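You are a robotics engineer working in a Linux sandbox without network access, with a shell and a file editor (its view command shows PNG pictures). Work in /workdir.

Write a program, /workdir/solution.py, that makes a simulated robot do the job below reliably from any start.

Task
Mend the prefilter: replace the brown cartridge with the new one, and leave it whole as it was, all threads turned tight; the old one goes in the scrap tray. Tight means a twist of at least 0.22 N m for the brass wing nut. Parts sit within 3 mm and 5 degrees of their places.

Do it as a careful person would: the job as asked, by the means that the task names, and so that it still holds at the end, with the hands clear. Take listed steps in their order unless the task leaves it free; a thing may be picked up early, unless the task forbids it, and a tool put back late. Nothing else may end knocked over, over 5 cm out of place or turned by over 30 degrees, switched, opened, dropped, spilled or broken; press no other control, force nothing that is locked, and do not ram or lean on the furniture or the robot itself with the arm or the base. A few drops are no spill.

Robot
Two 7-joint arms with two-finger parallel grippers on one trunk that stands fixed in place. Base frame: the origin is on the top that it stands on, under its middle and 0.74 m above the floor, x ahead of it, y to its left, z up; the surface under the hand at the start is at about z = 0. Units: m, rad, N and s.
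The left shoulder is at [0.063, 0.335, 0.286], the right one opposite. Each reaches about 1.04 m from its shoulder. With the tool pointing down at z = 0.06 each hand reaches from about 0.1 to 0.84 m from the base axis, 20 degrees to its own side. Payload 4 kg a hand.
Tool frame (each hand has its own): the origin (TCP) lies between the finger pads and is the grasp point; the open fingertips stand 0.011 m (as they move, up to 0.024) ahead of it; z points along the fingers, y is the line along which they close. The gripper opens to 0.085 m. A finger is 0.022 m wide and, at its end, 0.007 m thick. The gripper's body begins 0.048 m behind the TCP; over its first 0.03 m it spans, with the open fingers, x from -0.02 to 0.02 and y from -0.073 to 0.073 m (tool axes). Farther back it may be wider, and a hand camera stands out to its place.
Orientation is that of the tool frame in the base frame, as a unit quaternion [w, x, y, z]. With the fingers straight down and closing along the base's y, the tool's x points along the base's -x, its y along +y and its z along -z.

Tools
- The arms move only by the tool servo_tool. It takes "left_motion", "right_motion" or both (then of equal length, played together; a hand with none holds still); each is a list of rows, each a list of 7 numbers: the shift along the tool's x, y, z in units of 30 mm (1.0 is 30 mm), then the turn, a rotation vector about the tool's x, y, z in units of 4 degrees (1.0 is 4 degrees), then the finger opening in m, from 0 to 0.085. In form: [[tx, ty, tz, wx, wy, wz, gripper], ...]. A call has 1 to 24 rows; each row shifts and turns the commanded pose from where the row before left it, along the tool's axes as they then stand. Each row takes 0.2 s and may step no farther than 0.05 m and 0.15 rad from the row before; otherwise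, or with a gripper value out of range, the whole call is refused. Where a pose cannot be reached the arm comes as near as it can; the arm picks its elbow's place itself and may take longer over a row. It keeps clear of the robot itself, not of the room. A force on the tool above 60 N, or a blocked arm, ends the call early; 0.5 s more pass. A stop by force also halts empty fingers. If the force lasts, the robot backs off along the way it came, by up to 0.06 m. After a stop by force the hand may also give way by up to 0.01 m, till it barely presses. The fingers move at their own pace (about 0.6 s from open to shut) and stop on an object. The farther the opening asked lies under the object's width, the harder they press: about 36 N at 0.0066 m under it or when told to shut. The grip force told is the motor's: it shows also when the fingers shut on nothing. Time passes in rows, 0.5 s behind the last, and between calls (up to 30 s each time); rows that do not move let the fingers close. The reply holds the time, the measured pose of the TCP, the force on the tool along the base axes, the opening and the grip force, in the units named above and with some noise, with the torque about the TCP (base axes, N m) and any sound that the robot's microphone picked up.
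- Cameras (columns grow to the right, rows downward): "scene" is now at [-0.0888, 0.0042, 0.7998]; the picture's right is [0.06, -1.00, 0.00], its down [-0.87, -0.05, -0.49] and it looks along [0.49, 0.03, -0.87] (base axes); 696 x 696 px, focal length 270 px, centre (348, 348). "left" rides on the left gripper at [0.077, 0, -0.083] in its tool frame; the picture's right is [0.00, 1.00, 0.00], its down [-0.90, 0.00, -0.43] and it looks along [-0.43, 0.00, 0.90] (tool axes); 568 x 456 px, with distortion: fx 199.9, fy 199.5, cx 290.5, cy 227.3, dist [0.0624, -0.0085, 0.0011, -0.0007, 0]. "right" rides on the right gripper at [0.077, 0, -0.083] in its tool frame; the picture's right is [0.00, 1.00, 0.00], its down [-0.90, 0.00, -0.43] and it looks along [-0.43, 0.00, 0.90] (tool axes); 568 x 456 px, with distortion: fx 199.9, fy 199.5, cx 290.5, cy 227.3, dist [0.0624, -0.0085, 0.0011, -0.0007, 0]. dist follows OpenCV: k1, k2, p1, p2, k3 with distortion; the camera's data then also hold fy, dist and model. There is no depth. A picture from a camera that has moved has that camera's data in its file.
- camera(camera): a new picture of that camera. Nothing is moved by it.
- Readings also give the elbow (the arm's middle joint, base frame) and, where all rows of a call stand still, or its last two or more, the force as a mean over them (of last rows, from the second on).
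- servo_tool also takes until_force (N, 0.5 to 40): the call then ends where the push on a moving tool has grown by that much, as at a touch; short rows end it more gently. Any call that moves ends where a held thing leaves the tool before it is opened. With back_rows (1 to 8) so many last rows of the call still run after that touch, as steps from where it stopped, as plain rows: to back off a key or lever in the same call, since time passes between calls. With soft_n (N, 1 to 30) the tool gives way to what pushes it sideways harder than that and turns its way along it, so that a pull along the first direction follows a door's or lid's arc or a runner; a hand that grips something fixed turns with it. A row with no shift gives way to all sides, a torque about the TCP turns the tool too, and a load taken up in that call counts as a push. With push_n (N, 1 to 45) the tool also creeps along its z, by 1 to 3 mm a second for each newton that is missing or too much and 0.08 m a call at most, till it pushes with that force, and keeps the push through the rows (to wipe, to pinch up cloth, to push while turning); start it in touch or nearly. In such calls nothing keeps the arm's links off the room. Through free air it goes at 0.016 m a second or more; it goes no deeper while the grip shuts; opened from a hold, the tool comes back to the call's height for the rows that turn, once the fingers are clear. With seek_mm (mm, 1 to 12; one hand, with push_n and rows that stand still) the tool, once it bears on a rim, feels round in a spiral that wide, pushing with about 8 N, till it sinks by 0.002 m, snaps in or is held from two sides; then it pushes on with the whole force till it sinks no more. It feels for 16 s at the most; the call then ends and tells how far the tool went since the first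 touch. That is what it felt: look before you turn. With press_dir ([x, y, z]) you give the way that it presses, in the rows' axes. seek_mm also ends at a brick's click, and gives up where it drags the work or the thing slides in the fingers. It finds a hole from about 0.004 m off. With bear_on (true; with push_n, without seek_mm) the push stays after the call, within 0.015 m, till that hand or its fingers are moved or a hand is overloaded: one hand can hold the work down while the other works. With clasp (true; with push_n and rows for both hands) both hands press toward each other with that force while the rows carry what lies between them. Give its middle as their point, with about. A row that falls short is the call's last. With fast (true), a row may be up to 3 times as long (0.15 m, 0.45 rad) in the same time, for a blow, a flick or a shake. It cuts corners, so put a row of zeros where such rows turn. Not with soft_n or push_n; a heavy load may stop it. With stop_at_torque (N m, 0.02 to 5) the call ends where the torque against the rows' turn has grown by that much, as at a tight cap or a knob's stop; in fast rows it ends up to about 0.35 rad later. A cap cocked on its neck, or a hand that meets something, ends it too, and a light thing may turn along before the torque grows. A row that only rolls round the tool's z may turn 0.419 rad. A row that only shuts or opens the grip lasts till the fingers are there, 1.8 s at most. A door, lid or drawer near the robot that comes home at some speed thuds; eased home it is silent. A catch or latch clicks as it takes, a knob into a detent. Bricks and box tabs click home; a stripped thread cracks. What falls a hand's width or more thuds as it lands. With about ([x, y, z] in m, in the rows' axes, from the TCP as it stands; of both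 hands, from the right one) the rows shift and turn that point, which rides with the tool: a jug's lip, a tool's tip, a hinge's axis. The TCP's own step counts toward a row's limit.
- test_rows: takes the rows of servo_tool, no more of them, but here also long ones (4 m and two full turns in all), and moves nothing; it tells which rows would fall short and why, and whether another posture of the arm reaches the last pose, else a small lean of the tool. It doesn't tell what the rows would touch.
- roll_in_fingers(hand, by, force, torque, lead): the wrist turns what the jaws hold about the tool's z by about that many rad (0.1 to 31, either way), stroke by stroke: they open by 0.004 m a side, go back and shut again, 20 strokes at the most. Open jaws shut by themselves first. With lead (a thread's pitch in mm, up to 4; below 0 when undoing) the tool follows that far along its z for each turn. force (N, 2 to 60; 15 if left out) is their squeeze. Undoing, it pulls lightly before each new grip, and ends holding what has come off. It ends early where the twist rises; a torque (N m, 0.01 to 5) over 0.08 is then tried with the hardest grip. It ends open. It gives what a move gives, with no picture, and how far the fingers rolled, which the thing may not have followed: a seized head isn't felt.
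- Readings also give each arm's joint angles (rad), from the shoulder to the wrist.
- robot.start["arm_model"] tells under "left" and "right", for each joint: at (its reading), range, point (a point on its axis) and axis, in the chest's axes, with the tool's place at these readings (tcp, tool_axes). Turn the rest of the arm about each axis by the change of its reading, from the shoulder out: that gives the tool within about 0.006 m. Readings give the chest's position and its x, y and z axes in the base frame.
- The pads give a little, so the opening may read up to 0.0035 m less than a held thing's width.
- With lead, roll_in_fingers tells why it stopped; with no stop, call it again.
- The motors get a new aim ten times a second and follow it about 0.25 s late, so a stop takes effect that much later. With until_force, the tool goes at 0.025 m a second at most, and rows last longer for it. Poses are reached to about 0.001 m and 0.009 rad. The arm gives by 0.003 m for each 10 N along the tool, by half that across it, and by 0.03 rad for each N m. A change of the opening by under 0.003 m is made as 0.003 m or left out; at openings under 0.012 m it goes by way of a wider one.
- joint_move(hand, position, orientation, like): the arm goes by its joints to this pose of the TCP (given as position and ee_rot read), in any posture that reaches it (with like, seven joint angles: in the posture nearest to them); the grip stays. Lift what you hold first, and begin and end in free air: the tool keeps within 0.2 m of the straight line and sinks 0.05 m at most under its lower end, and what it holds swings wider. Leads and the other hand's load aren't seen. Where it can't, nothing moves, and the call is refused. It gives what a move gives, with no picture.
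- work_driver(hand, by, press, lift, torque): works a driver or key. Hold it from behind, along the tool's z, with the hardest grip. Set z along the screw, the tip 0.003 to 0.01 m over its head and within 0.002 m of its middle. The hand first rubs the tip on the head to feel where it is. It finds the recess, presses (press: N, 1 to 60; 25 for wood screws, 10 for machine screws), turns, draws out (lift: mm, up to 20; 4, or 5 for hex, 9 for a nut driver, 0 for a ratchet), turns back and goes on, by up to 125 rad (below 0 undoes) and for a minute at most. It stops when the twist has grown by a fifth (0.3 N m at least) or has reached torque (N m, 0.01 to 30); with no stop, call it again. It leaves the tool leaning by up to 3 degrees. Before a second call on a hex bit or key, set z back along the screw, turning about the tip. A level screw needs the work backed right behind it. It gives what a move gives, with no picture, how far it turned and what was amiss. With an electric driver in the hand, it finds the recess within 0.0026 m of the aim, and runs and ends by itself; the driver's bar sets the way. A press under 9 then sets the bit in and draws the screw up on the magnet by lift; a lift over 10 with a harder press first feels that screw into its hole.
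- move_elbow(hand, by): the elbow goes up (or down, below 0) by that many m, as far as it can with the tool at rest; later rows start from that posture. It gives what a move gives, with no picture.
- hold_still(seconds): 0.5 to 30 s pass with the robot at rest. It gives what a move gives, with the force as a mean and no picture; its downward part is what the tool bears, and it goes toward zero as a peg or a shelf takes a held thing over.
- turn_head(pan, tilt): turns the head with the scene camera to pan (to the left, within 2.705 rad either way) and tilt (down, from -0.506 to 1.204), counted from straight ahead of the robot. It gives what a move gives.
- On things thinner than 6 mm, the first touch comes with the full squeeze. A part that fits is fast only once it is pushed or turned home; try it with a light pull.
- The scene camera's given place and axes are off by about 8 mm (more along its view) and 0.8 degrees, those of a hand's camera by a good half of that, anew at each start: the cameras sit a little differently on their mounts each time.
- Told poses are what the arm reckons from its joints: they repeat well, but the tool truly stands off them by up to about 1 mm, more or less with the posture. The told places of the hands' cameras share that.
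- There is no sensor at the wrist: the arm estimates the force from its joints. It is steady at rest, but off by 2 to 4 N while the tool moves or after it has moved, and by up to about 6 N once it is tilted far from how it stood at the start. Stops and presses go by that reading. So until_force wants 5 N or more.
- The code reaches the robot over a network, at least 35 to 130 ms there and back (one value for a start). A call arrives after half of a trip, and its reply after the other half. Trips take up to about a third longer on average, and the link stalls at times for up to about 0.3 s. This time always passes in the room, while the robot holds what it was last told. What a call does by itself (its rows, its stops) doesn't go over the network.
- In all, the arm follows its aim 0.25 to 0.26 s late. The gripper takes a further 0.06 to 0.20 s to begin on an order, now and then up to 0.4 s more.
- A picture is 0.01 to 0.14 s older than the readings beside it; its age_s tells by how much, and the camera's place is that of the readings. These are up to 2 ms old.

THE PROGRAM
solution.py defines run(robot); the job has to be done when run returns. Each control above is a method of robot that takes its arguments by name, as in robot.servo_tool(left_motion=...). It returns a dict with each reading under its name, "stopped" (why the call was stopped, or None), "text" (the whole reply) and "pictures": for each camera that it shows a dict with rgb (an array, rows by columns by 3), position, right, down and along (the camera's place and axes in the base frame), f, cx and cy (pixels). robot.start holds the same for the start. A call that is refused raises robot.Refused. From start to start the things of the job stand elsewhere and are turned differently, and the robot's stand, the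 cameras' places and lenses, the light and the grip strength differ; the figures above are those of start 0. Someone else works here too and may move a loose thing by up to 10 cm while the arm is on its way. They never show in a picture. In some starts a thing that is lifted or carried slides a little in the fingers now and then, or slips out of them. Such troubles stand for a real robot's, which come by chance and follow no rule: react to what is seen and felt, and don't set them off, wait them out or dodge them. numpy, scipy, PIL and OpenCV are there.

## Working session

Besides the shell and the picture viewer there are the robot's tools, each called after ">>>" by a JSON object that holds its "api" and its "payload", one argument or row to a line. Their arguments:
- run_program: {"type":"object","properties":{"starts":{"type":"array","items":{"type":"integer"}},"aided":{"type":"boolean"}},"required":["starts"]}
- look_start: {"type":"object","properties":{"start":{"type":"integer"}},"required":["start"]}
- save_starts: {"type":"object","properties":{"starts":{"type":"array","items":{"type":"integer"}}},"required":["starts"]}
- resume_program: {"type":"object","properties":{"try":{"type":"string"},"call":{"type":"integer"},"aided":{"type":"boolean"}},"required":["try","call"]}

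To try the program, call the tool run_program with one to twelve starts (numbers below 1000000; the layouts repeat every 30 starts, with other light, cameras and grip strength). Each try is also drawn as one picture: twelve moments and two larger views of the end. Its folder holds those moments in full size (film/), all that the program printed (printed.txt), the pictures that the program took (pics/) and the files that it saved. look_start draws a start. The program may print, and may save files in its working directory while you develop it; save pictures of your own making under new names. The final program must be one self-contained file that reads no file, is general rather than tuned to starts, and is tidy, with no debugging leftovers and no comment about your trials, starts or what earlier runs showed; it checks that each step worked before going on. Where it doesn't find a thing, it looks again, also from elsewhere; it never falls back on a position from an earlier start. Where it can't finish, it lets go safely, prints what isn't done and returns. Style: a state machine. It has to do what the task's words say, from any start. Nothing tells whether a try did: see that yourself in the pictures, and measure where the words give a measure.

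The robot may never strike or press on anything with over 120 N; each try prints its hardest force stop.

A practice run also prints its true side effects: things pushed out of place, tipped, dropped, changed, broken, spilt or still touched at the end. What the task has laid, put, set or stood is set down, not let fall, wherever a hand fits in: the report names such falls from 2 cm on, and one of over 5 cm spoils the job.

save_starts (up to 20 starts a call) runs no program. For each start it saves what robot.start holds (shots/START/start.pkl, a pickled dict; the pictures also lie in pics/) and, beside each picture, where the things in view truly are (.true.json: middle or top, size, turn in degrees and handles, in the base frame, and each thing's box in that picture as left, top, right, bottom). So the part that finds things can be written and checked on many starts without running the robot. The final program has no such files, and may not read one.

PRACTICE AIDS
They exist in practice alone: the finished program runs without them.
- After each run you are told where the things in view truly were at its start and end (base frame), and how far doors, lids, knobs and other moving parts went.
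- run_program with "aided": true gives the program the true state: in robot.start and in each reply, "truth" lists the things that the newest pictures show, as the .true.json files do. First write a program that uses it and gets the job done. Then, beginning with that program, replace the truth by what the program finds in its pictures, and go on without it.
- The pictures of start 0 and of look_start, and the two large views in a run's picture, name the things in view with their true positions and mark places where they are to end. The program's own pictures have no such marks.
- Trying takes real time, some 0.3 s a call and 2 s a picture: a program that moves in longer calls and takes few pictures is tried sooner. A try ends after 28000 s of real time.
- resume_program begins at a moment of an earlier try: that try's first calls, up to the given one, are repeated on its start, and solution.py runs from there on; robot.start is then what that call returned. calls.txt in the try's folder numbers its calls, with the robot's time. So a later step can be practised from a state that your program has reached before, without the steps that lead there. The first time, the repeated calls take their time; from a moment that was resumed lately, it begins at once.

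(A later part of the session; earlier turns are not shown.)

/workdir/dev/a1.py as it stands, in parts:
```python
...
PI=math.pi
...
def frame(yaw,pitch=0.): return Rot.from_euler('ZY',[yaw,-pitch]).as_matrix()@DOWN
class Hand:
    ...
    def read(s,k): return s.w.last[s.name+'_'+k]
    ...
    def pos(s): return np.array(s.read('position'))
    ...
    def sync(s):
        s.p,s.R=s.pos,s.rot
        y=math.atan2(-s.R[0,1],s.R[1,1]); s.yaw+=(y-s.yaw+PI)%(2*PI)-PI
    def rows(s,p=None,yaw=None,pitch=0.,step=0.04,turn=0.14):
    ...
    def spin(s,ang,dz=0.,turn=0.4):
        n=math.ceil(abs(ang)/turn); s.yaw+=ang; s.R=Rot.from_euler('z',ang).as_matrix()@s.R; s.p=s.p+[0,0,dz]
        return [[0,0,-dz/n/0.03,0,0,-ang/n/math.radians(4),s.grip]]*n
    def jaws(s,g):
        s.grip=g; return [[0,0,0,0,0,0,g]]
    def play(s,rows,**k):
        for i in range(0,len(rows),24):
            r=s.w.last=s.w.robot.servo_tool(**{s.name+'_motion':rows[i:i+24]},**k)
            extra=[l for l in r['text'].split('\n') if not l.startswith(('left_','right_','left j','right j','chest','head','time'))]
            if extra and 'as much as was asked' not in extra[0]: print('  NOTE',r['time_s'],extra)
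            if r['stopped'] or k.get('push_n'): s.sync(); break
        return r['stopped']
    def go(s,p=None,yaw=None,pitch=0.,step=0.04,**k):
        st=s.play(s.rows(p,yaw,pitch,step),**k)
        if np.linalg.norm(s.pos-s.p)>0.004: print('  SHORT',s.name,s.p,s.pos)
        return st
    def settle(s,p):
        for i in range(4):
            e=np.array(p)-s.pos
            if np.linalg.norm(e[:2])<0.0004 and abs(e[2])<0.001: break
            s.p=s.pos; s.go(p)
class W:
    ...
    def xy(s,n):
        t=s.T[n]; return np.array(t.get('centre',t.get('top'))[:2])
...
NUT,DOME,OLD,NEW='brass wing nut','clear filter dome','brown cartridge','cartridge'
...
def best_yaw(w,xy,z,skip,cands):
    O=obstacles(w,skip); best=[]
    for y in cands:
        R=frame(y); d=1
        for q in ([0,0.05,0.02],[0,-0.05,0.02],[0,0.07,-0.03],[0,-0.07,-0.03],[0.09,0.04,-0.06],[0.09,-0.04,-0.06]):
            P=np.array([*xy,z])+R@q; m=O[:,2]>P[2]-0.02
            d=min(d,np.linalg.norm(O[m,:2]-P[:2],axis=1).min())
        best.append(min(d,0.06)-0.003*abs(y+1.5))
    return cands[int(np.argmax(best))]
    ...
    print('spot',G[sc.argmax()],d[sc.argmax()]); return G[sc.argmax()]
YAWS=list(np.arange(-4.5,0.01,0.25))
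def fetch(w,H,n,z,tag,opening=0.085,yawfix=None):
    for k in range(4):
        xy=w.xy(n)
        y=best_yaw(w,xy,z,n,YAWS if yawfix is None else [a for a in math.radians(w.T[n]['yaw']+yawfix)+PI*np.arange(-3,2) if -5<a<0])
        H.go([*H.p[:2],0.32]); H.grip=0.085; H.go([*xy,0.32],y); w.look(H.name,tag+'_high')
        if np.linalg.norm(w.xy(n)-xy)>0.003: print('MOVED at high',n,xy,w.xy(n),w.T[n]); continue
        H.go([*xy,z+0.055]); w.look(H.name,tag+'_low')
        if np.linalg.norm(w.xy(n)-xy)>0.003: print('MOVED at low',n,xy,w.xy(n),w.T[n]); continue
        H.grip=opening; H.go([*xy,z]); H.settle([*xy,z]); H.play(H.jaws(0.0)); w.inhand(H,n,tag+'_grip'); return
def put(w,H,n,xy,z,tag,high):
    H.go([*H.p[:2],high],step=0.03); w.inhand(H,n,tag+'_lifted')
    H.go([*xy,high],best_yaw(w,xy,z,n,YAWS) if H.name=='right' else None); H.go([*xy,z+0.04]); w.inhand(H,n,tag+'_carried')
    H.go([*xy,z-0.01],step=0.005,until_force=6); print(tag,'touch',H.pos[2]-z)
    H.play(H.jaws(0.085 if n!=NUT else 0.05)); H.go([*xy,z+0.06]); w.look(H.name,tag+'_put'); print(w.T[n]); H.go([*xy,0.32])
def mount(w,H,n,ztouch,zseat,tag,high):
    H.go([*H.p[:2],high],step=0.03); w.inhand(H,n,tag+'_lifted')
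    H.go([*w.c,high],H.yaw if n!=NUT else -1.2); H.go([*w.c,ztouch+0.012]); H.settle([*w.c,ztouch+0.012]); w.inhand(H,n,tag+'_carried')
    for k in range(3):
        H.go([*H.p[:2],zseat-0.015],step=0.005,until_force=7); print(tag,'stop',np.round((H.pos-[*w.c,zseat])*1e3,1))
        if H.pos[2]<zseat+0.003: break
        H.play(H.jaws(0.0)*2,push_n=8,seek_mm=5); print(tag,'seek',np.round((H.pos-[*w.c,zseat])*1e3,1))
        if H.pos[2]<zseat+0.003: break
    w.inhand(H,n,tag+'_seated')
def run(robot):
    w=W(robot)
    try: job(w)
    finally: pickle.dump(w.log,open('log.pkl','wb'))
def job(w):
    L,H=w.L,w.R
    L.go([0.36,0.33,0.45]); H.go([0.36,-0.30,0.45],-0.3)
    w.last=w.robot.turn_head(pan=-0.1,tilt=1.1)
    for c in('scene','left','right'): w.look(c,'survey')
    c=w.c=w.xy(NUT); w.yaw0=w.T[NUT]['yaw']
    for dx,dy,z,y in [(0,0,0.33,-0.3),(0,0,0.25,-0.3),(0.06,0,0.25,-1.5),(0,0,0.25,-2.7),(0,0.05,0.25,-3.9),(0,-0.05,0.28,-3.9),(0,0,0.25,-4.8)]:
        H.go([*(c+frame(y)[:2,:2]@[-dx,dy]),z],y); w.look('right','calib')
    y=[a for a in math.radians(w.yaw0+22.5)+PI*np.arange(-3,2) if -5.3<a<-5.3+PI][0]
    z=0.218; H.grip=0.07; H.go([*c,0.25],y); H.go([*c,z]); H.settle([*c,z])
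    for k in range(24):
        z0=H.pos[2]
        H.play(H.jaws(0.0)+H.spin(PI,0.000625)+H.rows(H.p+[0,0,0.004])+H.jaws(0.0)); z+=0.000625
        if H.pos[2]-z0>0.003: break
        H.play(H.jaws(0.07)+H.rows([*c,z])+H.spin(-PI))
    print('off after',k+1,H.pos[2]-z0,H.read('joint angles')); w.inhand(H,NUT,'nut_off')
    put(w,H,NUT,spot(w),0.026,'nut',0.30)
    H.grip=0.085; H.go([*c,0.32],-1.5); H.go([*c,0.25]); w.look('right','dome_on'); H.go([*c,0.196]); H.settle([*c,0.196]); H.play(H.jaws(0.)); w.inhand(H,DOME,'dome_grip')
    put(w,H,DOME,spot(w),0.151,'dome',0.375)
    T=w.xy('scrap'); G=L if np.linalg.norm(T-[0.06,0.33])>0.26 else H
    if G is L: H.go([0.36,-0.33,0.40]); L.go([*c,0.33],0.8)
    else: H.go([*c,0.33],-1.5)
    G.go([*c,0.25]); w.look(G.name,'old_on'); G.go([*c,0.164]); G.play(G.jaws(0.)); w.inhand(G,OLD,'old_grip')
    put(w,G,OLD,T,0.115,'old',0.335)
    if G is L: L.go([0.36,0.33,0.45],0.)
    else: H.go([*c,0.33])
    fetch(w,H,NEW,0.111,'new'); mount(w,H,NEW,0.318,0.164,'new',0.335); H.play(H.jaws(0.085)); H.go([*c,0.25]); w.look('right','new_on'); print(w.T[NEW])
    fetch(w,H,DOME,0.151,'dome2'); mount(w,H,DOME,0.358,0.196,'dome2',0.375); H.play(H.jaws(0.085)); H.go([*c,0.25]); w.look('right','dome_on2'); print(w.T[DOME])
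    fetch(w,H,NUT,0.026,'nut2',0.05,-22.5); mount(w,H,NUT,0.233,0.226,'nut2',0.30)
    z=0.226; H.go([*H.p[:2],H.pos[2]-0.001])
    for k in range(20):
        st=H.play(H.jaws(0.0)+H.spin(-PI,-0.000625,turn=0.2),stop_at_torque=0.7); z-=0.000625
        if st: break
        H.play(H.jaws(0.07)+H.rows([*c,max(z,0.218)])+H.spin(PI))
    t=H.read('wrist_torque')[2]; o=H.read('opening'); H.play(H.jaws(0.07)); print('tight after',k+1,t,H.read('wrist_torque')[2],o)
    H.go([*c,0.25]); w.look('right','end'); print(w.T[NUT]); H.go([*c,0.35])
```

>>> {"api": "run_program", "payload": {
  "starts": [1,2,4],
  "aided": true
}}

```text
start 1: the program ran to its end; ended at 387 s after 193 calls; force stops 0; side effects: none; picture: runs/013_start1/film.png
truly, at the start (base frame, m): cartridge middle [0.551, -0.221, 0.055], turned -23.0 degrees; clear filter dome middle [0.255, -0.028, 0.119], turned -45.0 degrees; brass wing nut middle [0.255, -0.028, 0.204], turned -45.0 degrees; brown cartridge middle [0.255, -0.028, 0.108], turned -45.0 degrees; scrap top [0.035, 0.163, 0.004], turned -45.0 degrees; leaflet middle [0.493, 0.147, 0.133], turned -57.0 degrees
truly, at the end (base frame, m): cartridge middle [0.255, -0.028, 0.108], turned -24.0 degrees; clear filter dome middle [0.255, -0.028, 0.119], turned -49.0 degrees; brass wing nut middle [0.255, -0.028, 0.204], turned -61.0 degrees; brown cartridge middle [0.037, 0.166, 0.059], turned -118.0 degrees; scrap top [0.035, 0.163, 0.004], turned -45.0 degrees; food tin middle [0.071, -0.184, 0.053], turned -52.0 degrees; leaflet middle [0.493, 0.147, 0.133], turned -57.0 degrees; scrap tray middle [0.035, 0.163, 0.015], turned -45.0 degrees
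t 0 o 0.0356 elbow z 0.6871
dome_carried 155.4 seen rel mm [-0.  0. 78.] tilt 0 o 0.0356 elbow z 0.6202
dome touch 0.00040000000000001146
{'name': 'clear filter dome', 'centre': [0.43, -0.321, 0.074], 'size': [0.077, 0.077, 0.147], 'yaw': -49.0, 'tilt': 0, 'foot_top_z': [0.0, 0.147]}
old_grip 169.5 seen rel mm [-0. -0. 54.] tilt 1 o 0.0516 elbow z 0.649
old_lifted 171.4 seen rel mm [-1.  1. 55.] tilt 1 o 0.0516 elbow z 0.6849
old_carried 176.3 seen rel mm [ 0. -0. 56.] tilt 1 o 0.0516 elbow z 0.6329
old touch -0.00020000000000000573
{'name': 'brown cartridge', 'centre': [0.037, 0.166, 0.059], 'size': [0.053, 0.05, 0.11], 'yaw': -118.0, 'tilt': 0, 'foot_top_z': [0.004, 0.114]}
new_grip 194.8 seen rel mm [ 1.  1. 56.] tilt 0 o 0.0508 elbow z 0.6193
new_lifted 197.8 seen rel mm [ 1.  1. 56.] tilt 0 o 0.0508 elbow z 0.662
new_carried 204.0 seen rel mm [ 1.  1. 55.] tilt 0 o 0.0508 elbow z 0.703
new stop [-0.2 -0.1  0.1]
new_seated 212.4 seen rel mm [ 1.  1. 56.] tilt 1 o 0.0508 elbow z 0.686
{'name': 'cartridge', 'centre': [0.255, -0.028, 0.108], 'size': [0.053, 0.05, 0.11], 'yaw': -24.0, 'tilt': 0, 'foot_top_z': [0.053, 0.163]}
dome2_grip 227.1 seen rel mm [ 0.  1. 78.] tilt 0 o 0.0356 elbow z 0.6812
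dome2_lifted 230.0 seen rel mm [ 0.  0. 77.] tilt 0 o 0.0356 elbow z 0.703
dome2_carried 234.8 seen rel mm [ 1.  1. 77.] tilt 0 o 0.0356 elbow z 0.7029
dome2 stop [-0.2 -0.2 17.5]
  NOTE 248.5 ['the right tool went since the first touch: [-0.0006, -0.0007, -0.0179]', 'stopped in row 2 (right hand): it sank and bears again, or is held from two sides; the commanded pose is now the measured one']
dome2 seek [-1.  -1.3 -0.6]
dome2_seated 248.5 seen rel mm [ 1.  1. 77.] tilt 0 o 0.0356 elbow z 0.6888
{'name': 'clear filter dome', 'centre': [0.255, -0.028, 0.119], 'size': [0.077, 0.077, 0.147], 'yaw': -49.0, 'tilt': 0, 'foot_top_z': [0.045, 0.192]}
nut2_grip 260.8 seen rel mm [ 0.  0. 14.] tilt 0 o 0.0176 elbow z 0.645
nut2_lifted 264.2 seen rel mm [-0.  0. 14.] tilt 0 o 0.0176 elbow z 0.7059
nut2_carried 270.5 seen rel mm [-0.  0. 14.] tilt 0 o 0.0176 elbow z 0.696
nut2 stop [-1.  -0.4 -0.7]
nut2_seated 272.4 seen rel mm [-0.  1. 14.] tilt 0 o 0.0176 elbow z 0.693
  NOTE 383.1 ['stopped in row 3 (right hand): the torque grew by the amount asked; the commanded pose is now the measured one']
tight after 13 -0.14 -0.04 0.0176
{'name': 'brass wing nut', 'centre': [0.255, -0.028, 0.204], 'size': [0.052, 0.019, 0.023], 'yaw': -61.0, 'tilt': 0, 'foot_top_z': [0.192, 0.215]}

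start 2: the program ran to its end; ended at 376 s after 199 calls; force stops 0; side effects: none; picture: runs/013_start2/film.png
truly, at the start (base frame, m): cartridge middle [0.307, -0.202, 0.055], turned -39.0 degrees; clear filter dome middle [0.36, 0.0, 0.119], turned -90.0 degrees; brass wing nut middle [0.36, 0.0, 0.204], turned -90.0 degrees; brown cartridge middle [0.36, 0.0, 0.108], turned -90.0 degrees; scrap top [0.34, 0.29, 0.004], turned -90.0 degrees; leaflet middle [0.59, -0.108, 0.133], turned -77.0 degrees; scrap tray middle [0.34, 0.29, 0.015], turned -90.0 degrees
truly, at the end (base frame, m): cartridge middle [0.36, 0.0, 0.108], turned -39.0 degrees; clear filter dome middle [0.36, 0.0, 0.119], turned -61.0 degrees; brass wing nut middle [0.36, 0.0, 0.204], turned 116.0 degrees; brown cartridge middle [0.34, 0.29, 0.059], turned -90.0 degrees; scrap top [0.34, 0.29, 0.004], turned -90.0 degrees; leaflet middle [0.59, -0.108, 0.133], turned -77.0 degrees; food tin middle [0.12, 0.02, 0.053], turned -97.0 degrees; scrap tray middle [0.34, 0.29, 0.015], turned -90.0 degrees
9, -0.09, 0.012], 'size': [0.052, 0.019, 0.023], 'yaw': -66.0, 'tilt': 0, 'foot_top_z': [0.0, 0.023]}
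dome_grip 142.1 seen rel mm [ 0. -1. 78.] tilt 0 o 0.0361 elbow z 0.6179
spot [ 0.41 -0.31] 0.12165521813747274
dome_lifted 144.7 seen rel mm [ 0. -0. 78.] tilt 0 o 0.0361 elbow z 0.6509
dome_carried 149.9 seen rel mm [ 1. -1. 78.] tilt 0 o 0.0361 elbow z 0.5978
dome touch 0.0002999999999999947
{'name': 'clear filter dome', 'centre': [0.41, -0.31, 0.074], 'size': [0.077, 0.077, 0.147], 'yaw': -61.0, 'tilt': 0, 'foot_top_z': [0.0, 0.147]}
old_grip 164.0 seen rel mm [ 1. -0. 56.] tilt 0 o 0.0521 elbow z 0.6461
old_lifted 166.0 seen rel mm [ 1. -1. 56.] tilt 0 o 0.0521 elbow z 0.676
old_carried 169.9 seen rel mm [ 0.  0. 56.] tilt 0 o 0.0521 elbow z 0.6922
old touch -0.00010000000000000286
{'name': 'brown cartridge', 'centre': [0.34, 0.29, 0.059], 'size': [0.053, 0.05, 0.11], 'yaw': -90.0, 'tilt': 0, 'foot_top_z': [0.004, 0.114]}
new_grip 184.6 seen rel mm [ 0. -1. 56.] tilt 0 o 0.0524 elbow z 0.663
new_lifted 187.0 seen rel mm [ 0. -1. 57.] tilt 0 o 0.0524 elbow z 0.697
new_carried 193.0 seen rel mm [-0. -1. 56.] tilt 0 o 0.0524 elbow z 0.6491
new stop [ 0.9 -0.4  0. ]
new_seated 201.3 seen rel mm [ 1. -1. 56.] tilt 0 o 0.0524 elbow z 0.6101
{'name': 'cartridge', 'centre': [0.36, 0.0, 0.108], 'size': [0.053, 0.05, 0.11], 'yaw': -39.0, 'tilt': 0, 'foot_top_z': [0.053, 0.163]}
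dome2_grip 213.5 seen rel mm [ 0. -0. 77.] tilt 0 o 0.0361 elbow z 0.6019
dome2_lifted 216.5 seen rel mm [-1. -0. 78.] tilt 0 o 0.0361 elbow z 0.6549
dome2_carried 223.2 seen rel mm [-1. -1. 77.] tilt 0 o 0.0361 elbow z 0.6451
dome2 stop [ 0.2  0.2 -0.2]
dome2_seated 231.8 seen rel mm [-0. -0. 77.] tilt 0 o 0.0361 elbow z 0.608
{'name': 'clear filter dome', 'centre': [0.36, 0.0, 0.119], 'size': [0.077, 0.077, 0.147], 'yaw': -61.0, 'tilt': 0, 'foot_top_z': [0.045, 0.192]}
nut2_grip 247.2 seen rel mm [ 0.  1. 14.] tilt 1 o 0.0176 elbow z 0.6407
nut2_lifted 249.8 seen rel mm [ 0.  0. 14.] tilt 1 o 0.0176 elbow z 0.707
nut2_carried 260.1 seen rel mm [ 0. -1. 14.] tilt 1 o 0.0176 elbow z 0.6701
nut2 stop [ 0.7  0.2 -0.7]
nut2_seated 261.9 seen rel mm [ 0. -1. 14.] tilt 0 o 0.0176 elbow z 0.6661
  NOTE 372.9 ['stopped in row 4 (right hand): the torque grew by the amount asked; the commanded pose is now the measured one']
tight after 13 0.15 0.08 0.0176
{'name': 'brass wing nut', 'centre': [0.36, 0.0, 0.204], 'size': [0.052, 0.019, 0.023], 'yaw': 116.0, 'tilt': 0, 'foot_top_z': [0.192, 0.215]}

start 4: the program ran to its end; ended at 346 s after 173 calls; force stops 17, the hardest at 117 N; side effects: none; picture: runs/013_start4/film.png
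truly, at the start (base frame, m): cartridge middle [0.297, -0.366, 0.055], turned 118.0 degrees; clear filter dome middle [0.21, -0.2, 0.119], turned -90.0 degrees; brass wing nut middle [0.21, -0.2, 0.204], turned -90.0 degrees; brown cartridge middle [0.21, -0.2, 0.108], turned -90.0 degrees; scrap top [0.19, 0.09, 0.004], turned -90.0 degrees; leaflet middle [0.445, -0.077, 0.133], turned -105.0 degrees
truly, at the end (base frame, m): cartridge middle [0.052, -0.156, 0.025], turned -132.0 degrees; clear filter dome middle [0.209, -0.2, 0.119], turned -74.0 degrees; brass wing nut middle [0.21, -0.2, 0.203], turned -127.0 degrees; brown cartridge middle [0.21, -0.2, 0.108], turned -90.0 degrees; scrap top [0.19, 0.09, 0.004], turned -90.0 degrees; scrap tray middle [0.19, 0.09, 0.015], turned -90.0 degrees; food tin middle [-0.031, -0.18, 0.053], turned -97.0 degrees; leaflet middle [0.458, -0.066, 0.133], turned -103.0 degrees
 asked; the commanded pose now lies on the row's line, as far along as the tool got"]
nut2 stop [0.6 0.2 8.6]
  NOTE 294.2 ['the right tool went since the first touch: [-0.0001, 0.0003, -0.0001]', 'hardest press of base, trunk or arm so far: 76 N', 'stops so far: 19, the hardest at 117 N']
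nut2 seek [0.5 0.5 8.5]
  NOTE 295.2 ['hardest press of base, trunk or arm so far: 76 N', 'stops so far: 19, the hardest at 117 N', "stopped in row 2 (right hand): the force on the tool changed by as much as was asked; the commanded pose now lies on the row's line, as far along as the tool got"]
nut2 stop [0.3 0.7 9.1]
  NOTE 312.1 ['the right tool went since the first touch: [-0.0011, -0.0006, -0.0004]', 'hardest press of base, trunk or arm so far: 76 N', 'stops so far: 19, the hardest at 117 N']
nut2 seek [-1.1  0.3  8.6]
  NOTE 313.1 ['hardest press of base, trunk or arm so far: 76 N', 'stops so far: 19, the hardest at 117 N', "stopped in row 2 (right hand): the force on the tool changed by as much as was asked; the commanded pose now lies on the row's line, as far along as the tool got"]
nut2 stop [-1.   0.   8.7]
  NOTE 330.1 ['the right tool went since the first touch: [-0.0003, 0.0001, -0.0002]', 'hardest press of base, trunk or arm so far: 76 N', 'stops so far: 19, the hardest at 117 N']
nut2 seek [-1.2  0.1  8.5]
nut2_seated 330.1 seen rel mm [ 0.  1. 31.] tilt 0 o 0.0 elbow z 0.699
  NOTE 330.9 ['hardest press of base, trunk or arm so far: 76 N', 'stops so far: 19, the hardest at 117 N']
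  NOTE 335.0 ['hardest press of base, trunk or arm so far: 76 N', 'stops so far: 19, the hardest at 117 N']
  NOTE 339.8 ['the left upper arm leant on something, up to 5 N', 'hardest press of base, trunk or arm so far: 76 N', 'stops so far: 19, the hardest at 117 N']
  NOTE 343.0 ['hardest press of base, trunk or arm so far: 76 N', 'stops so far: 19, the hardest at 117 N', 'stopped in row 8 (right hand): the torque grew by the amount asked; the commanded pose is now the measured one']
  NOTE 344.4 ['hardest press of base, trunk or arm so far: 76 N', 'stops so far: 19, the hardest at 117 N']
tight after 2 -0.45 -0.27 0.0175
  NOTE 345.1 ['hardest press of base, trunk or arm so far: 76 N', 'stops so far: 19, the hardest at 117 N']
{'name': 'brass wing nut', 'centre': [0.21, -0.2, 0.203], 'size': [0.052, 0.019, 0.023], 'yaw': -127.0, 'tilt': 0, 'foot_top_z': [0.192, 0.215]}
  NOTE 346.4 ['hardest press of base, trunk or arm so far: 76 N', 'stops so far: 19, the hardest at 117 N']
```

```bash
cd /workdir; ls runs | tail -3
```

```text
013_start1
013_start2
013_start4
```

```bash
cd /workdir; grep -v "^  NOTE .* \['hardest" runs/013_start4/printed.txt | cut -c1-260 | head -24; head -4 runs/013_start1/printed.txt | cut -c1-200;  head -4 runs/013_start2/printed.txt | cut -c1-200; ls runs/013_start4
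```

```text
  NOTE 12.2 ["right hand out of reach, approached as far as the arm can: row 7 (row 7: the arm would meet the robot's body; short by 0.007 m and 0.14 rad)"]
  SHORT right [ 0.21424423 -0.2598497   0.25      ] [ 0.2127 -0.2382  0.25  ]
  NOTE 13.0 ["right hand out of reach, approached as far as the arm can: row 1 (row 1: the arm would meet the robot's body; short by 0.007 m and 0.14 rad)"]
  SHORT right [ 0.21 -0.2   0.25] [ 0.2126 -0.2382  0.25  ]
  NOTE 13.8 ["right hand out of reach, approached as far as the arm can: row 1 (row 1: the arm would meet the robot's body; short by 0.006 m and 0.14 rad)"]
  SHORT right [ 0.17561169 -0.23629662  0.25      ] [ 0.2126 -0.2382  0.25  ]
  NOTE 14.7 ["right hand out of reach, approached as far as the arm can: row 1 (row 1: the arm would meet the robot's body; short by 0.035 m and 0.0 rad)"]
  SHORT right [ 0.24438831 -0.16370338  0.28      ] [ 0.2126 -0.2382  0.25  ]
  NOTE 15.7 ["right hand out of reach, approached as far as the arm can: row 2 (row 2: the arm would meet the robot's body; short by 0.008 m and 0.122 rad)"]
  SHORT right [ 0.21 -0.2   0.25] [ 0.2171 -0.2357  0.2466]
  SHORT right [ 0.21 -0.2   0.25] [ 0.2173 -0.2356  0.2469]
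  SHORT right [ 0.21  -0.2    0.218] [ 0.2165 -0.2357  0.2142]
  SHORT right [ 0.21  -0.2    0.218] [ 0.24   -0.2651  0.2187]
  SHORT right [ 0.21  -0.2    0.218] [ 0.2968 -0.3081  0.2175]
  SHORT right [ 0.21  -0.2    0.218] [ 0.4246 -0.3629  0.2171]
  NOTE 23.9 ['right hand out of reach, approached as far as the arm can: row 7 (row 7: joint 6, 7 at its end (1 is at the shoulder); short by 0.039 m and 0.0 rad)']
  SHORT right [ 0.21  -0.2    0.218] [ 0.6497 -0.402   0.2189]
off after 1 0.010699999999999987 [-0.3, 0.667, -0.201, 1.176, 0.054, 1.246, -0.663]
nut_off 28.2 seen rel mm [-452.  149.    8.] tilt 0 o 0.0 elbow z 0.617
spot [ 0.44 -0.43] 0.12045082192596998
  SHORT right [ 0.21 -0.2   0.3 ] [ 0.6262 -0.406   0.3104]
nut_lifted 29.5 seen rel mm [-444.  143.   97.] tilt 0 o 0.0 elbow z 0.6251
  SHORT right [ 0.44 -0.43  0.3 ] [ 0.3394 -0.3052  0.3001]
  SHORT right [ 0.44  -0.43   0.066] [ 0.34   -0.3051  0.0663]
off after 12 0.004500000000000004 [0.056, 0.663, -1.497, 1.861, 0.691, 1.297, 1.0]
nut_off 130.3 seen rel mm [-1.  0. 16.] tilt 0 o 0.0176 elbow z 0.621
spot [ 0.32 -0.24] 0.1286877662667212
nut_lifted 131.7 seen rel mm [-1.  0. 17.] tilt 0 o 0.0176 elbow z 0.6401
off after 12 0.004599999999999993 [0.119, 0.71, -1.241, 1.595, 0.684, 1.332, 0.508]
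nut_off 120.9 seen rel mm [ 0. -0. 16.] tilt 0 o 0.0176 elbow z 0.6089
spot [ 0.23 -0.09] 0.10470882298739281
nut_lifted 122.9 seen rel mm [-1. -0. 16.] tilt 0 o 0.0176 elbow z 0.628
calls.txt
film
film.png
log.pkl
pics
printed.txt
solution.py
```

View /workdir/runs/013_start4/film.png

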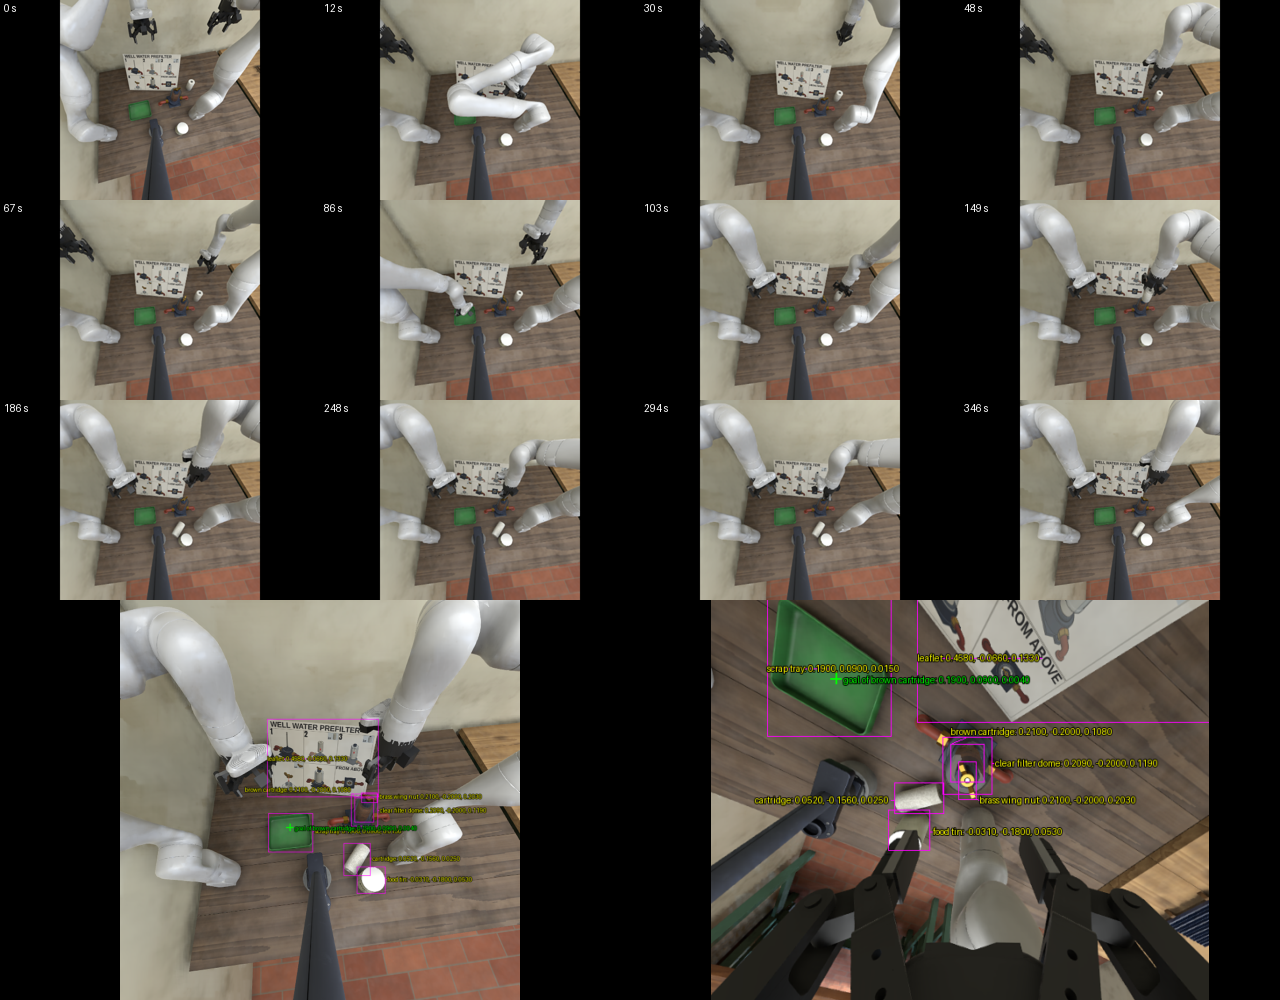

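```bash
cd /workdir; python3 - <<'E'
import json,numpy as np
c=json.load(open('start0/pics/000_scene.json'))
for px in [(243,254),(150,481),(537,270),(625,520),(348,470),(238,440),(462,460)]:
    d=np.array(c['along'])+np.array(c['right'])*(px[0]-348)/c['f']+np.array(c['down'])*(px[1]-348)/c['f']; p=np.array(c['position']); print(px,np.round(p-d*p[2]/d[2],3))
E
sed -n '1,/^class W/p' dev/a1.py | head -n -1 > dev/base.py
cat > dev/e11.py <<'E'
class W:
    def __init__(s,robot): s.robot=robot; s.last=robot.start; s.L=Hand(s,'left'); s.R=Hand(s,'right')
def st(H,tag): print(tag,H.w.last['time_s'],H.read('position'),H.read('elbow'),H.read('joint angles'),[l[:90] for l in H.w.last['text'].split('\n') if not l.startswith(('left_','right_','left j','right j','chest','head','time'))])
def ik(name,p,yaw):
    sy=0.33 if name=='left' else -0.33
    dx,dy,dz=p[0]-0.06,p[1]-sy,p[2]+0.3095-0.286; r=math.hypot(dx,dy); az=math.atan2(dy,dx); d=math.hypot(r,dz); a,b=0.4208,0.3143
    q4=math.acos((d*d-a*a-b*b)/(2*a*b)); q2=math.atan2(r,dz)-math.atan2(b*math.sin(q4),a+b*math.cos(q4))
    s=-1 if name=='left' else 1
    return [s*az,q2,0,q4,0,PI-q2-q4,PI+s*(yaw-az)]
def jm(H,p,yaw):
    x,y,z,w=Rot.from_matrix(frame(yaw)).as_quat(); q=ik(H.name,p,yaw)
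    H.w.last=H.w.robot.joint_move(hand=H.name,position=list(p),orientation=[w,x,y,z],like=q); H.yaw=yaw; H.sync(); print('   like',np.round(q,2)); st(H,'jm')
def run(robot):
    w=W(robot); H=w.R; L=w.L; c=[0.21,-0.2]
    st(H,'start'); st(L,'start')
    jm(L,[0.36,0.25,0.45],0.5)
    jm(H,[*c,0.36],-0.8)
    H.go([*c,0.26]); st(H,'down')
    jm(H,[*c,0.26],-4.0)
    for k in range(2):
        H.play(H.spin(PI)); st(H,'ccw')
        H.play(H.spin(-PI)); st(H,'cw')
    H.play(H.spin(PI)); st(H,'ccw')
    w.last=robot.move_elbow(hand='right',by=0.3); st(H,'elbow')
    H.play(H.spin(-1.0)); st(H,'cw')
    w.last=robot.move_elbow(hand='right',by=0.3); st(H,'elbow')
    jm(H,[*c,0.26],-4.0); jm(H,[*c,0.26],-4.0+PI)
E
cat dev/base.py dev/e11.py > solution.py
```

```text
(243, 254) [0.795 0.502 0.   ]
(150, 481) [-0.073  0.533  0.   ]
(537, 270) [ 0.774 -0.716  0.   ]
(625, 520) [-0.089 -0.69   0.   ]
(348, 470) [-0.015  0.008  0.   ]
(238, 440) [0.044 0.326 0.   ]
(462, 460) [ 0.028 -0.304  0.   ]
```

>>> {"api": "run_program", "payload": {
  "starts": [4]
}}

```text
start 4: the program ran to its end; ended at 63 s after 14 calls; force stops 0; side effects: none; picture: runs/014_start4/film.png
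truly, at the start (base frame, m): cartridge middle [0.297, -0.366, 0.055], turned 118.0 degrees; clear filter dome middle [0.21, -0.2, 0.119], turned -90.0 degrees; brass wing nut middle [0.21, -0.2, 0.204], turned -90.0 degrees; brown cartridge middle [0.21, -0.2, 0.108], turned -90.0 degrees; scrap top [0.19, 0.09, 0.004], turned -90.0 degrees; leaflet middle [0.445, -0.077, 0.133], turned -105.0 degrees
truly, at the end (base frame, m): cartridge middle [0.297, -0.366, 0.055], turned 118.0 degrees; clear filter dome middle [0.21, -0.2, 0.119], turned -90.0 degrees; brass wing nut middle [0.21, -0.2, 0.204], turned -90.0 degrees; brown cartridge middle [0.21, -0.2, 0.108], turned -90.0 degrees; scrap top [0.19, 0.09, 0.004], turned -90.0 degrees; leaflet middle [0.445, -0.077, 0.133], turned -105.0 degrees; food tin middle [-0.03, -0.18, 0.053], turned -97.0 degrees; scrap tray middle [0.19, 0.09, 0.015], turned -90.0 degrees
start 0.0 [0.4118, -0.4708, 0.4188] [0.147, -0.3029, 0.6971] [0.393, 0.206, 1.007, 1.354, -0.175, 1.674, -2.555] []
start 0.0 [0.4565, -0.0524, 0.4043] [0.235, 0.1521, 0.6241] [0.815, 0.634, 0.145, 0.649, -0.089, 1.862, 2.417] []
   like [0.26 0.   0.   1.4  0.   1.74 2.38]
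jm 2.7 [0.36, 0.2502, 0.4504] [0.0621, 0.335, 0.7071] [0.318, 0.0, 0.065, 1.4, -0.002, 1.742, 2.384] []
   like [ 0.71 -0.28  0.    1.92  0.    1.5   1.63]
jm 15.4 [0.2103, -0.2, 0.3599] [-0.023, -0.4091, 0.691] [0.717, -0.276, 0.007, 1.915, 0.002, 1.504, 1.632] []
down 16.6 [0.2096, -0.2001, 0.2599] [-0.0029, -0.391, 0.697] [0.712, -0.209, 0.003, 2.199, 0.002, 1.155, 1.632] []
   like [ 0.71 -0.21  0.    2.2   0.    1.15 -1.57]
jm 26.6 [0.2097, -0.1999, 0.2597] [-0.0071, -0.3891, 0.697] [0.665, -0.213, -0.035, 2.203, -0.007, 1.15, -1.553] []
ccw 29.4 [0.2096, -0.2004, 0.2598] [0.2631, -0.5091, 0.6078] [2.389, -0.71, 0.887, 2.224, 0.532, 1.431, 0.567] []
cw 32.3 [0.2098, -0.1997, 0.2601] [-0.004, -0.392, 0.697] [0.703, -0.213, -0.005, 2.201, 0.0, 1.152, -1.571] []
ccw 35.2 [0.2096, -0.2, 0.2602] [0.262, -0.509, 0.6089] [2.388, -0.709, 0.885, 2.224, 0.532, 1.431, 0.571] []
cw 38.1 [0.2093, -0.1999, 0.2598] [-0.0044, -0.391, 0.6972] [0.7, -0.213, -0.01, 2.201, 0.002, 1.152, -1.573] []
ccw 41.0 [0.2099, -0.2003, 0.26] [0.2619, -0.5088, 0.6091] [2.388, -0.709, 0.888, 2.224, 0.531, 1.431, 0.576] []
elbow 44.2 [0.2101, -0.2002, 0.2597] [0.024, -0.4201, 0.695] [1.129, -0.236, 0.332, 2.211, 0.079, 1.155, 1.445] ['right hand out of reach, approached as far as the arm can: row 1']
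cw 45.6 [0.2094, -0.1997, 0.2602] [-0.024, -0.3671, 0.6969] [0.354, -0.215, -0.272, 2.192, -0.066, 1.159, 0.688] []
elbow 46.4 [0.2095, -0.1999, 0.2603] [-0.024, -0.3671, 0.6969] [0.358, -0.215, -0.269, 2.194, -0.065, 1.159, 0.693] ['right hand out of reach, approached as far as the arm can: row 1']
   like [ 0.71 -0.21  0.    2.2   0.    1.15 -1.57]
jm 53.6 [0.2098, -0.2003, 0.26] [-0.0071, -0.3901, 0.6969] [0.667, -0.215, -0.033, 2.201, -0.005, 1.152, -1.553] []
   like [ 0.71 -0.21  0.    2.2   0.    1.15  1.57]
jm 63.4 [0.2096, -0.2, 0.2596] [-0.004, -0.3932, 0.697] [0.716, -0.215, 0.007, 2.204, 0.0, 1.148, 1.571] []
```

```bash
cd /workdir; d=$(ls -d runs/* | tail -1); head -9 $d/printed.txt
```

```text
start 0.0 [0.4118, -0.4708, 0.4188] [0.147, -0.3029, 0.6971] [0.393, 0.206, 1.007, 1.354, -0.175, 1.674, -2.555] []
start 0.0 [0.4565, -0.0524, 0.4043] [0.235, 0.1521, 0.6241] [0.815, 0.634, 0.145, 0.649, -0.089, 1.862, 2.417] []
   like [0.26 0.   0.   1.4  0.   1.74 2.38]
jm 2.7 [0.36, 0.2502, 0.4504] [0.0621, 0.335, 0.7071] [0.318, 0.0, 0.065, 1.4, -0.002, 1.742, 2.384] []
   like [ 0.71 -0.28  0.    1.92  0.    1.5   1.63]
jm 15.4 [0.2103, -0.2, 0.3599] [-0.023, -0.4091, 0.691] [0.717, -0.276, 0.007, 1.915, 0.002, 1.504, 1.632] []
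down 16.6 [0.2096, -0.2001, 0.2599] [-0.0029, -0.391, 0.697] [0.712, -0.209, 0.003, 2.199, 0.002, 1.155, 1.632] []
   like [ 0.71 -0.21  0.    2.2   0.    1.15 -1.57]
jm 26.6 [0.2097, -0.1999, 0.2597] [-0.0071, -0.3891, 0.697] [0.665, -0.213, -0.035, 2.203, -0.007, 1.15, -1.553] []
```

```bash
cd /workdir; python3 - <<'E'
s=open('dev/a1.py').read()
s=s.replace('''    def settle(s,p):''','''    def az(s,xy): return math.atan2(xy[1]-(0.33 if s.name=='left' else -0.33),xy[0]-0.06)
    def mid(s,xy): return s.az(xy)+(PI if s.name=='left' else -PI)
    def travel(s,p,yaw):
        sy=0.33 if s.name=='left' else -0.33
        r=math.hypot(p[0]-0.06,p[1]-sy); dz=p[2]+0.0235; d=math.hypot(r,dz); a,b=0.4208,0.3143
        q4=math.acos(min(1,(d*d-a*a-b*b)/(2*a*b))); q2=math.atan2(r,dz)-math.atan2(b*math.sin(q4),a+b*math.cos(q4))
        g=-1 if s.name=='left' else 1
        q=[g*s.az(p),q2,0,q4,0,PI-q2-q4,g*(yaw-s.mid(p))]
        x,y,z,w=Rot.from_matrix(frame(yaw)).as_quat()
        r=s.w.last=s.w.robot.joint_move(hand=s.name,position=[float(v) for v in p],orientation=[w,x,y,z],like=q)
        s.p,s.R,s.yaw=np.array(p,float),frame(yaw),yaw
        extra=[l for l in r['text'].split('\\n') if not l.startswith(('left_','right_','left j','right j','chest','head','time'))]
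        if extra or abs(s.read('joint angles')[2])>0.4: print('  JM',r['time_s'],extra,s.read('joint angles'))
        s.check()
    def check(s):
        if np.linalg.norm(s.pos-s.p)>0.005: raise RuntimeError(f'SHORT {s.name} {s.p} {s.pos}')
    def settle(s,p):''')
s=s.replace("if np.linalg.norm(s.pos-s.p)>0.004: print('  SHORT',s.name,s.p,s.pos)","s.check()")
s=s.replace("best.append(min(d,0.06)-0.003*abs(y+1.5))","best.append(min(d,0.06)-0.003*abs(y-w.R.mid(xy)-1.5))")
s=s.replace("YAWS=list(np.arange(-4.5,0.01,0.25))","def yaws(w,xy): return list(w.R.mid(xy)+np.arange(-2.6,2.61,0.2))")
s=s.replace("y=best_yaw(w,xy,z,n,YAWS if yawfix is None else [a for a in math.radians(w.T[n]['yaw']+yawfix)+PI*np.arange(-3,2) if -5<a<0])","y=best_yaw(w,xy,z,n,yaws(w,xy) if yawfix is None else [a for a in math.radians(w.T[n]['yaw']+yawfix)+PI*np.arange(-3,2) if abs(a-H.mid(xy))<2.7])")
s=s.replace("H.grip=0.085; H.go([*xy,0.32],y);","H.play(H.jaws(0.085)); H.travel([*xy,0.32],y);")
s=s.replace("H.go([*xy,high],best_yaw(w,xy,z,n,YAWS) if H.name=='right' else None);","H.travel([*xy,high],best_yaw(w,xy,z,n,yaws(w,xy)) if H.name=='right' else H.mid(xy)-2.0);")
s=s.replace("H.go([*w.c,high],H.yaw if n!=NUT else -1.2);","H.travel([*w.c,high],H.mid(w.c)+1.5);")
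s=s.replace("L.go([0.36,0.33,0.45]); H.go([0.36,-0.30,0.45],-0.3)","L.travel([0.36,0.27,0.45],0.3); H.travel([0.36,-0.33,0.45],-0.6)")
s=s.replace("""[(0,0,0.33,-0.3),(0,0,0.25,-0.3),(0.06,0,0.25,-1.5),(0,0,0.25,-2.7),(0,0.05,0.25,-3.9),(0,-0.05,0.28,-3.9),(0,0,0.25,-4.8)]:
        H.go([*(c+frame(y)[:2,:2]@[-dx,dy]),z],y);""","""[(0,0,0.33,2.4),(0,0,0.25,2.4),(0.06,0,0.25,1.2),(0,0,0.25,0),(0,0.04,0.25,-1.2),(0,-0.04,0.28,-1.2),(0,0,0.25,-2.2)]:
        y+=H.mid(c); H.travel([*(c+frame(y)[:2,:2]@[-dx,dy]),z],y);""")
s=s.replace("if -5.3<a<-5.3+PI][0]","if -2.6<a-H.mid(c)<-2.6+PI][0]").replace("H.grip=0.07; H.go([*c,0.25],y); H.go","H.grip=0.07; H.travel([*c,0.25],y); H.go")
s=s.replace("H.grip=0.085; H.go([*c,0.32],-1.5);","H.grip=0.085; H.travel([*c,0.32],H.mid(c)+1.5);")
s=s.replace("if G is L: H.go([0.36,-0.33,0.40]); L.go([*c,0.33],0.8)\n    else: H.go([*c,0.33],-1.5)","if G is L: H.travel([0.36,-0.45,0.40],-1.5); L.travel([*c,0.33],L.mid(c)-2.0)\n    else: H.travel([*c,0.33],H.mid(c)+1.5)")
s=s.replace("if G is L: L.go([0.36,0.33,0.45],0.)\n    else: H.go([*c,0.33])","if G is L: L.travel([0.36,0.27,0.45],0.3)\n    else: H.travel([*c,0.33],H.mid(c)+1.5)")
s=s.replace("    z=0.226; H.go([*H.p[:2],H.pos[2]-0.001])\n","    z=0.226; H.go([*H.p[:2],H.pos[2]-0.001]); H.play(H.jaws(0.07)+H.rows([*c,z])); H.travel([*c,z],H.yaw-PI); H.play(H.spin(PI))\n")
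s=s.replace("    t=H.read('wrist_torque')[2]; o=","    for j in range(12):\n        H.play(H.spin(-0.05)); print(H.read('wrist_torque')[2],H.read('opening'),end='; ')\n        if H.read('wrist_torque')[2]>0.9: break\n    t=H.read('wrist_torque')[2]; o=")
s=s.replace("    finally: pickle.dump(w.log,open('log.pkl','wb'))","    finally: pickle.dump(w.log,open('log.pkl','wb')); print('.\\n'*800)")
open('dev/a2.py','w').write(s)
E
cp dev/a2.py solution.py
```

```text
(no output)
```

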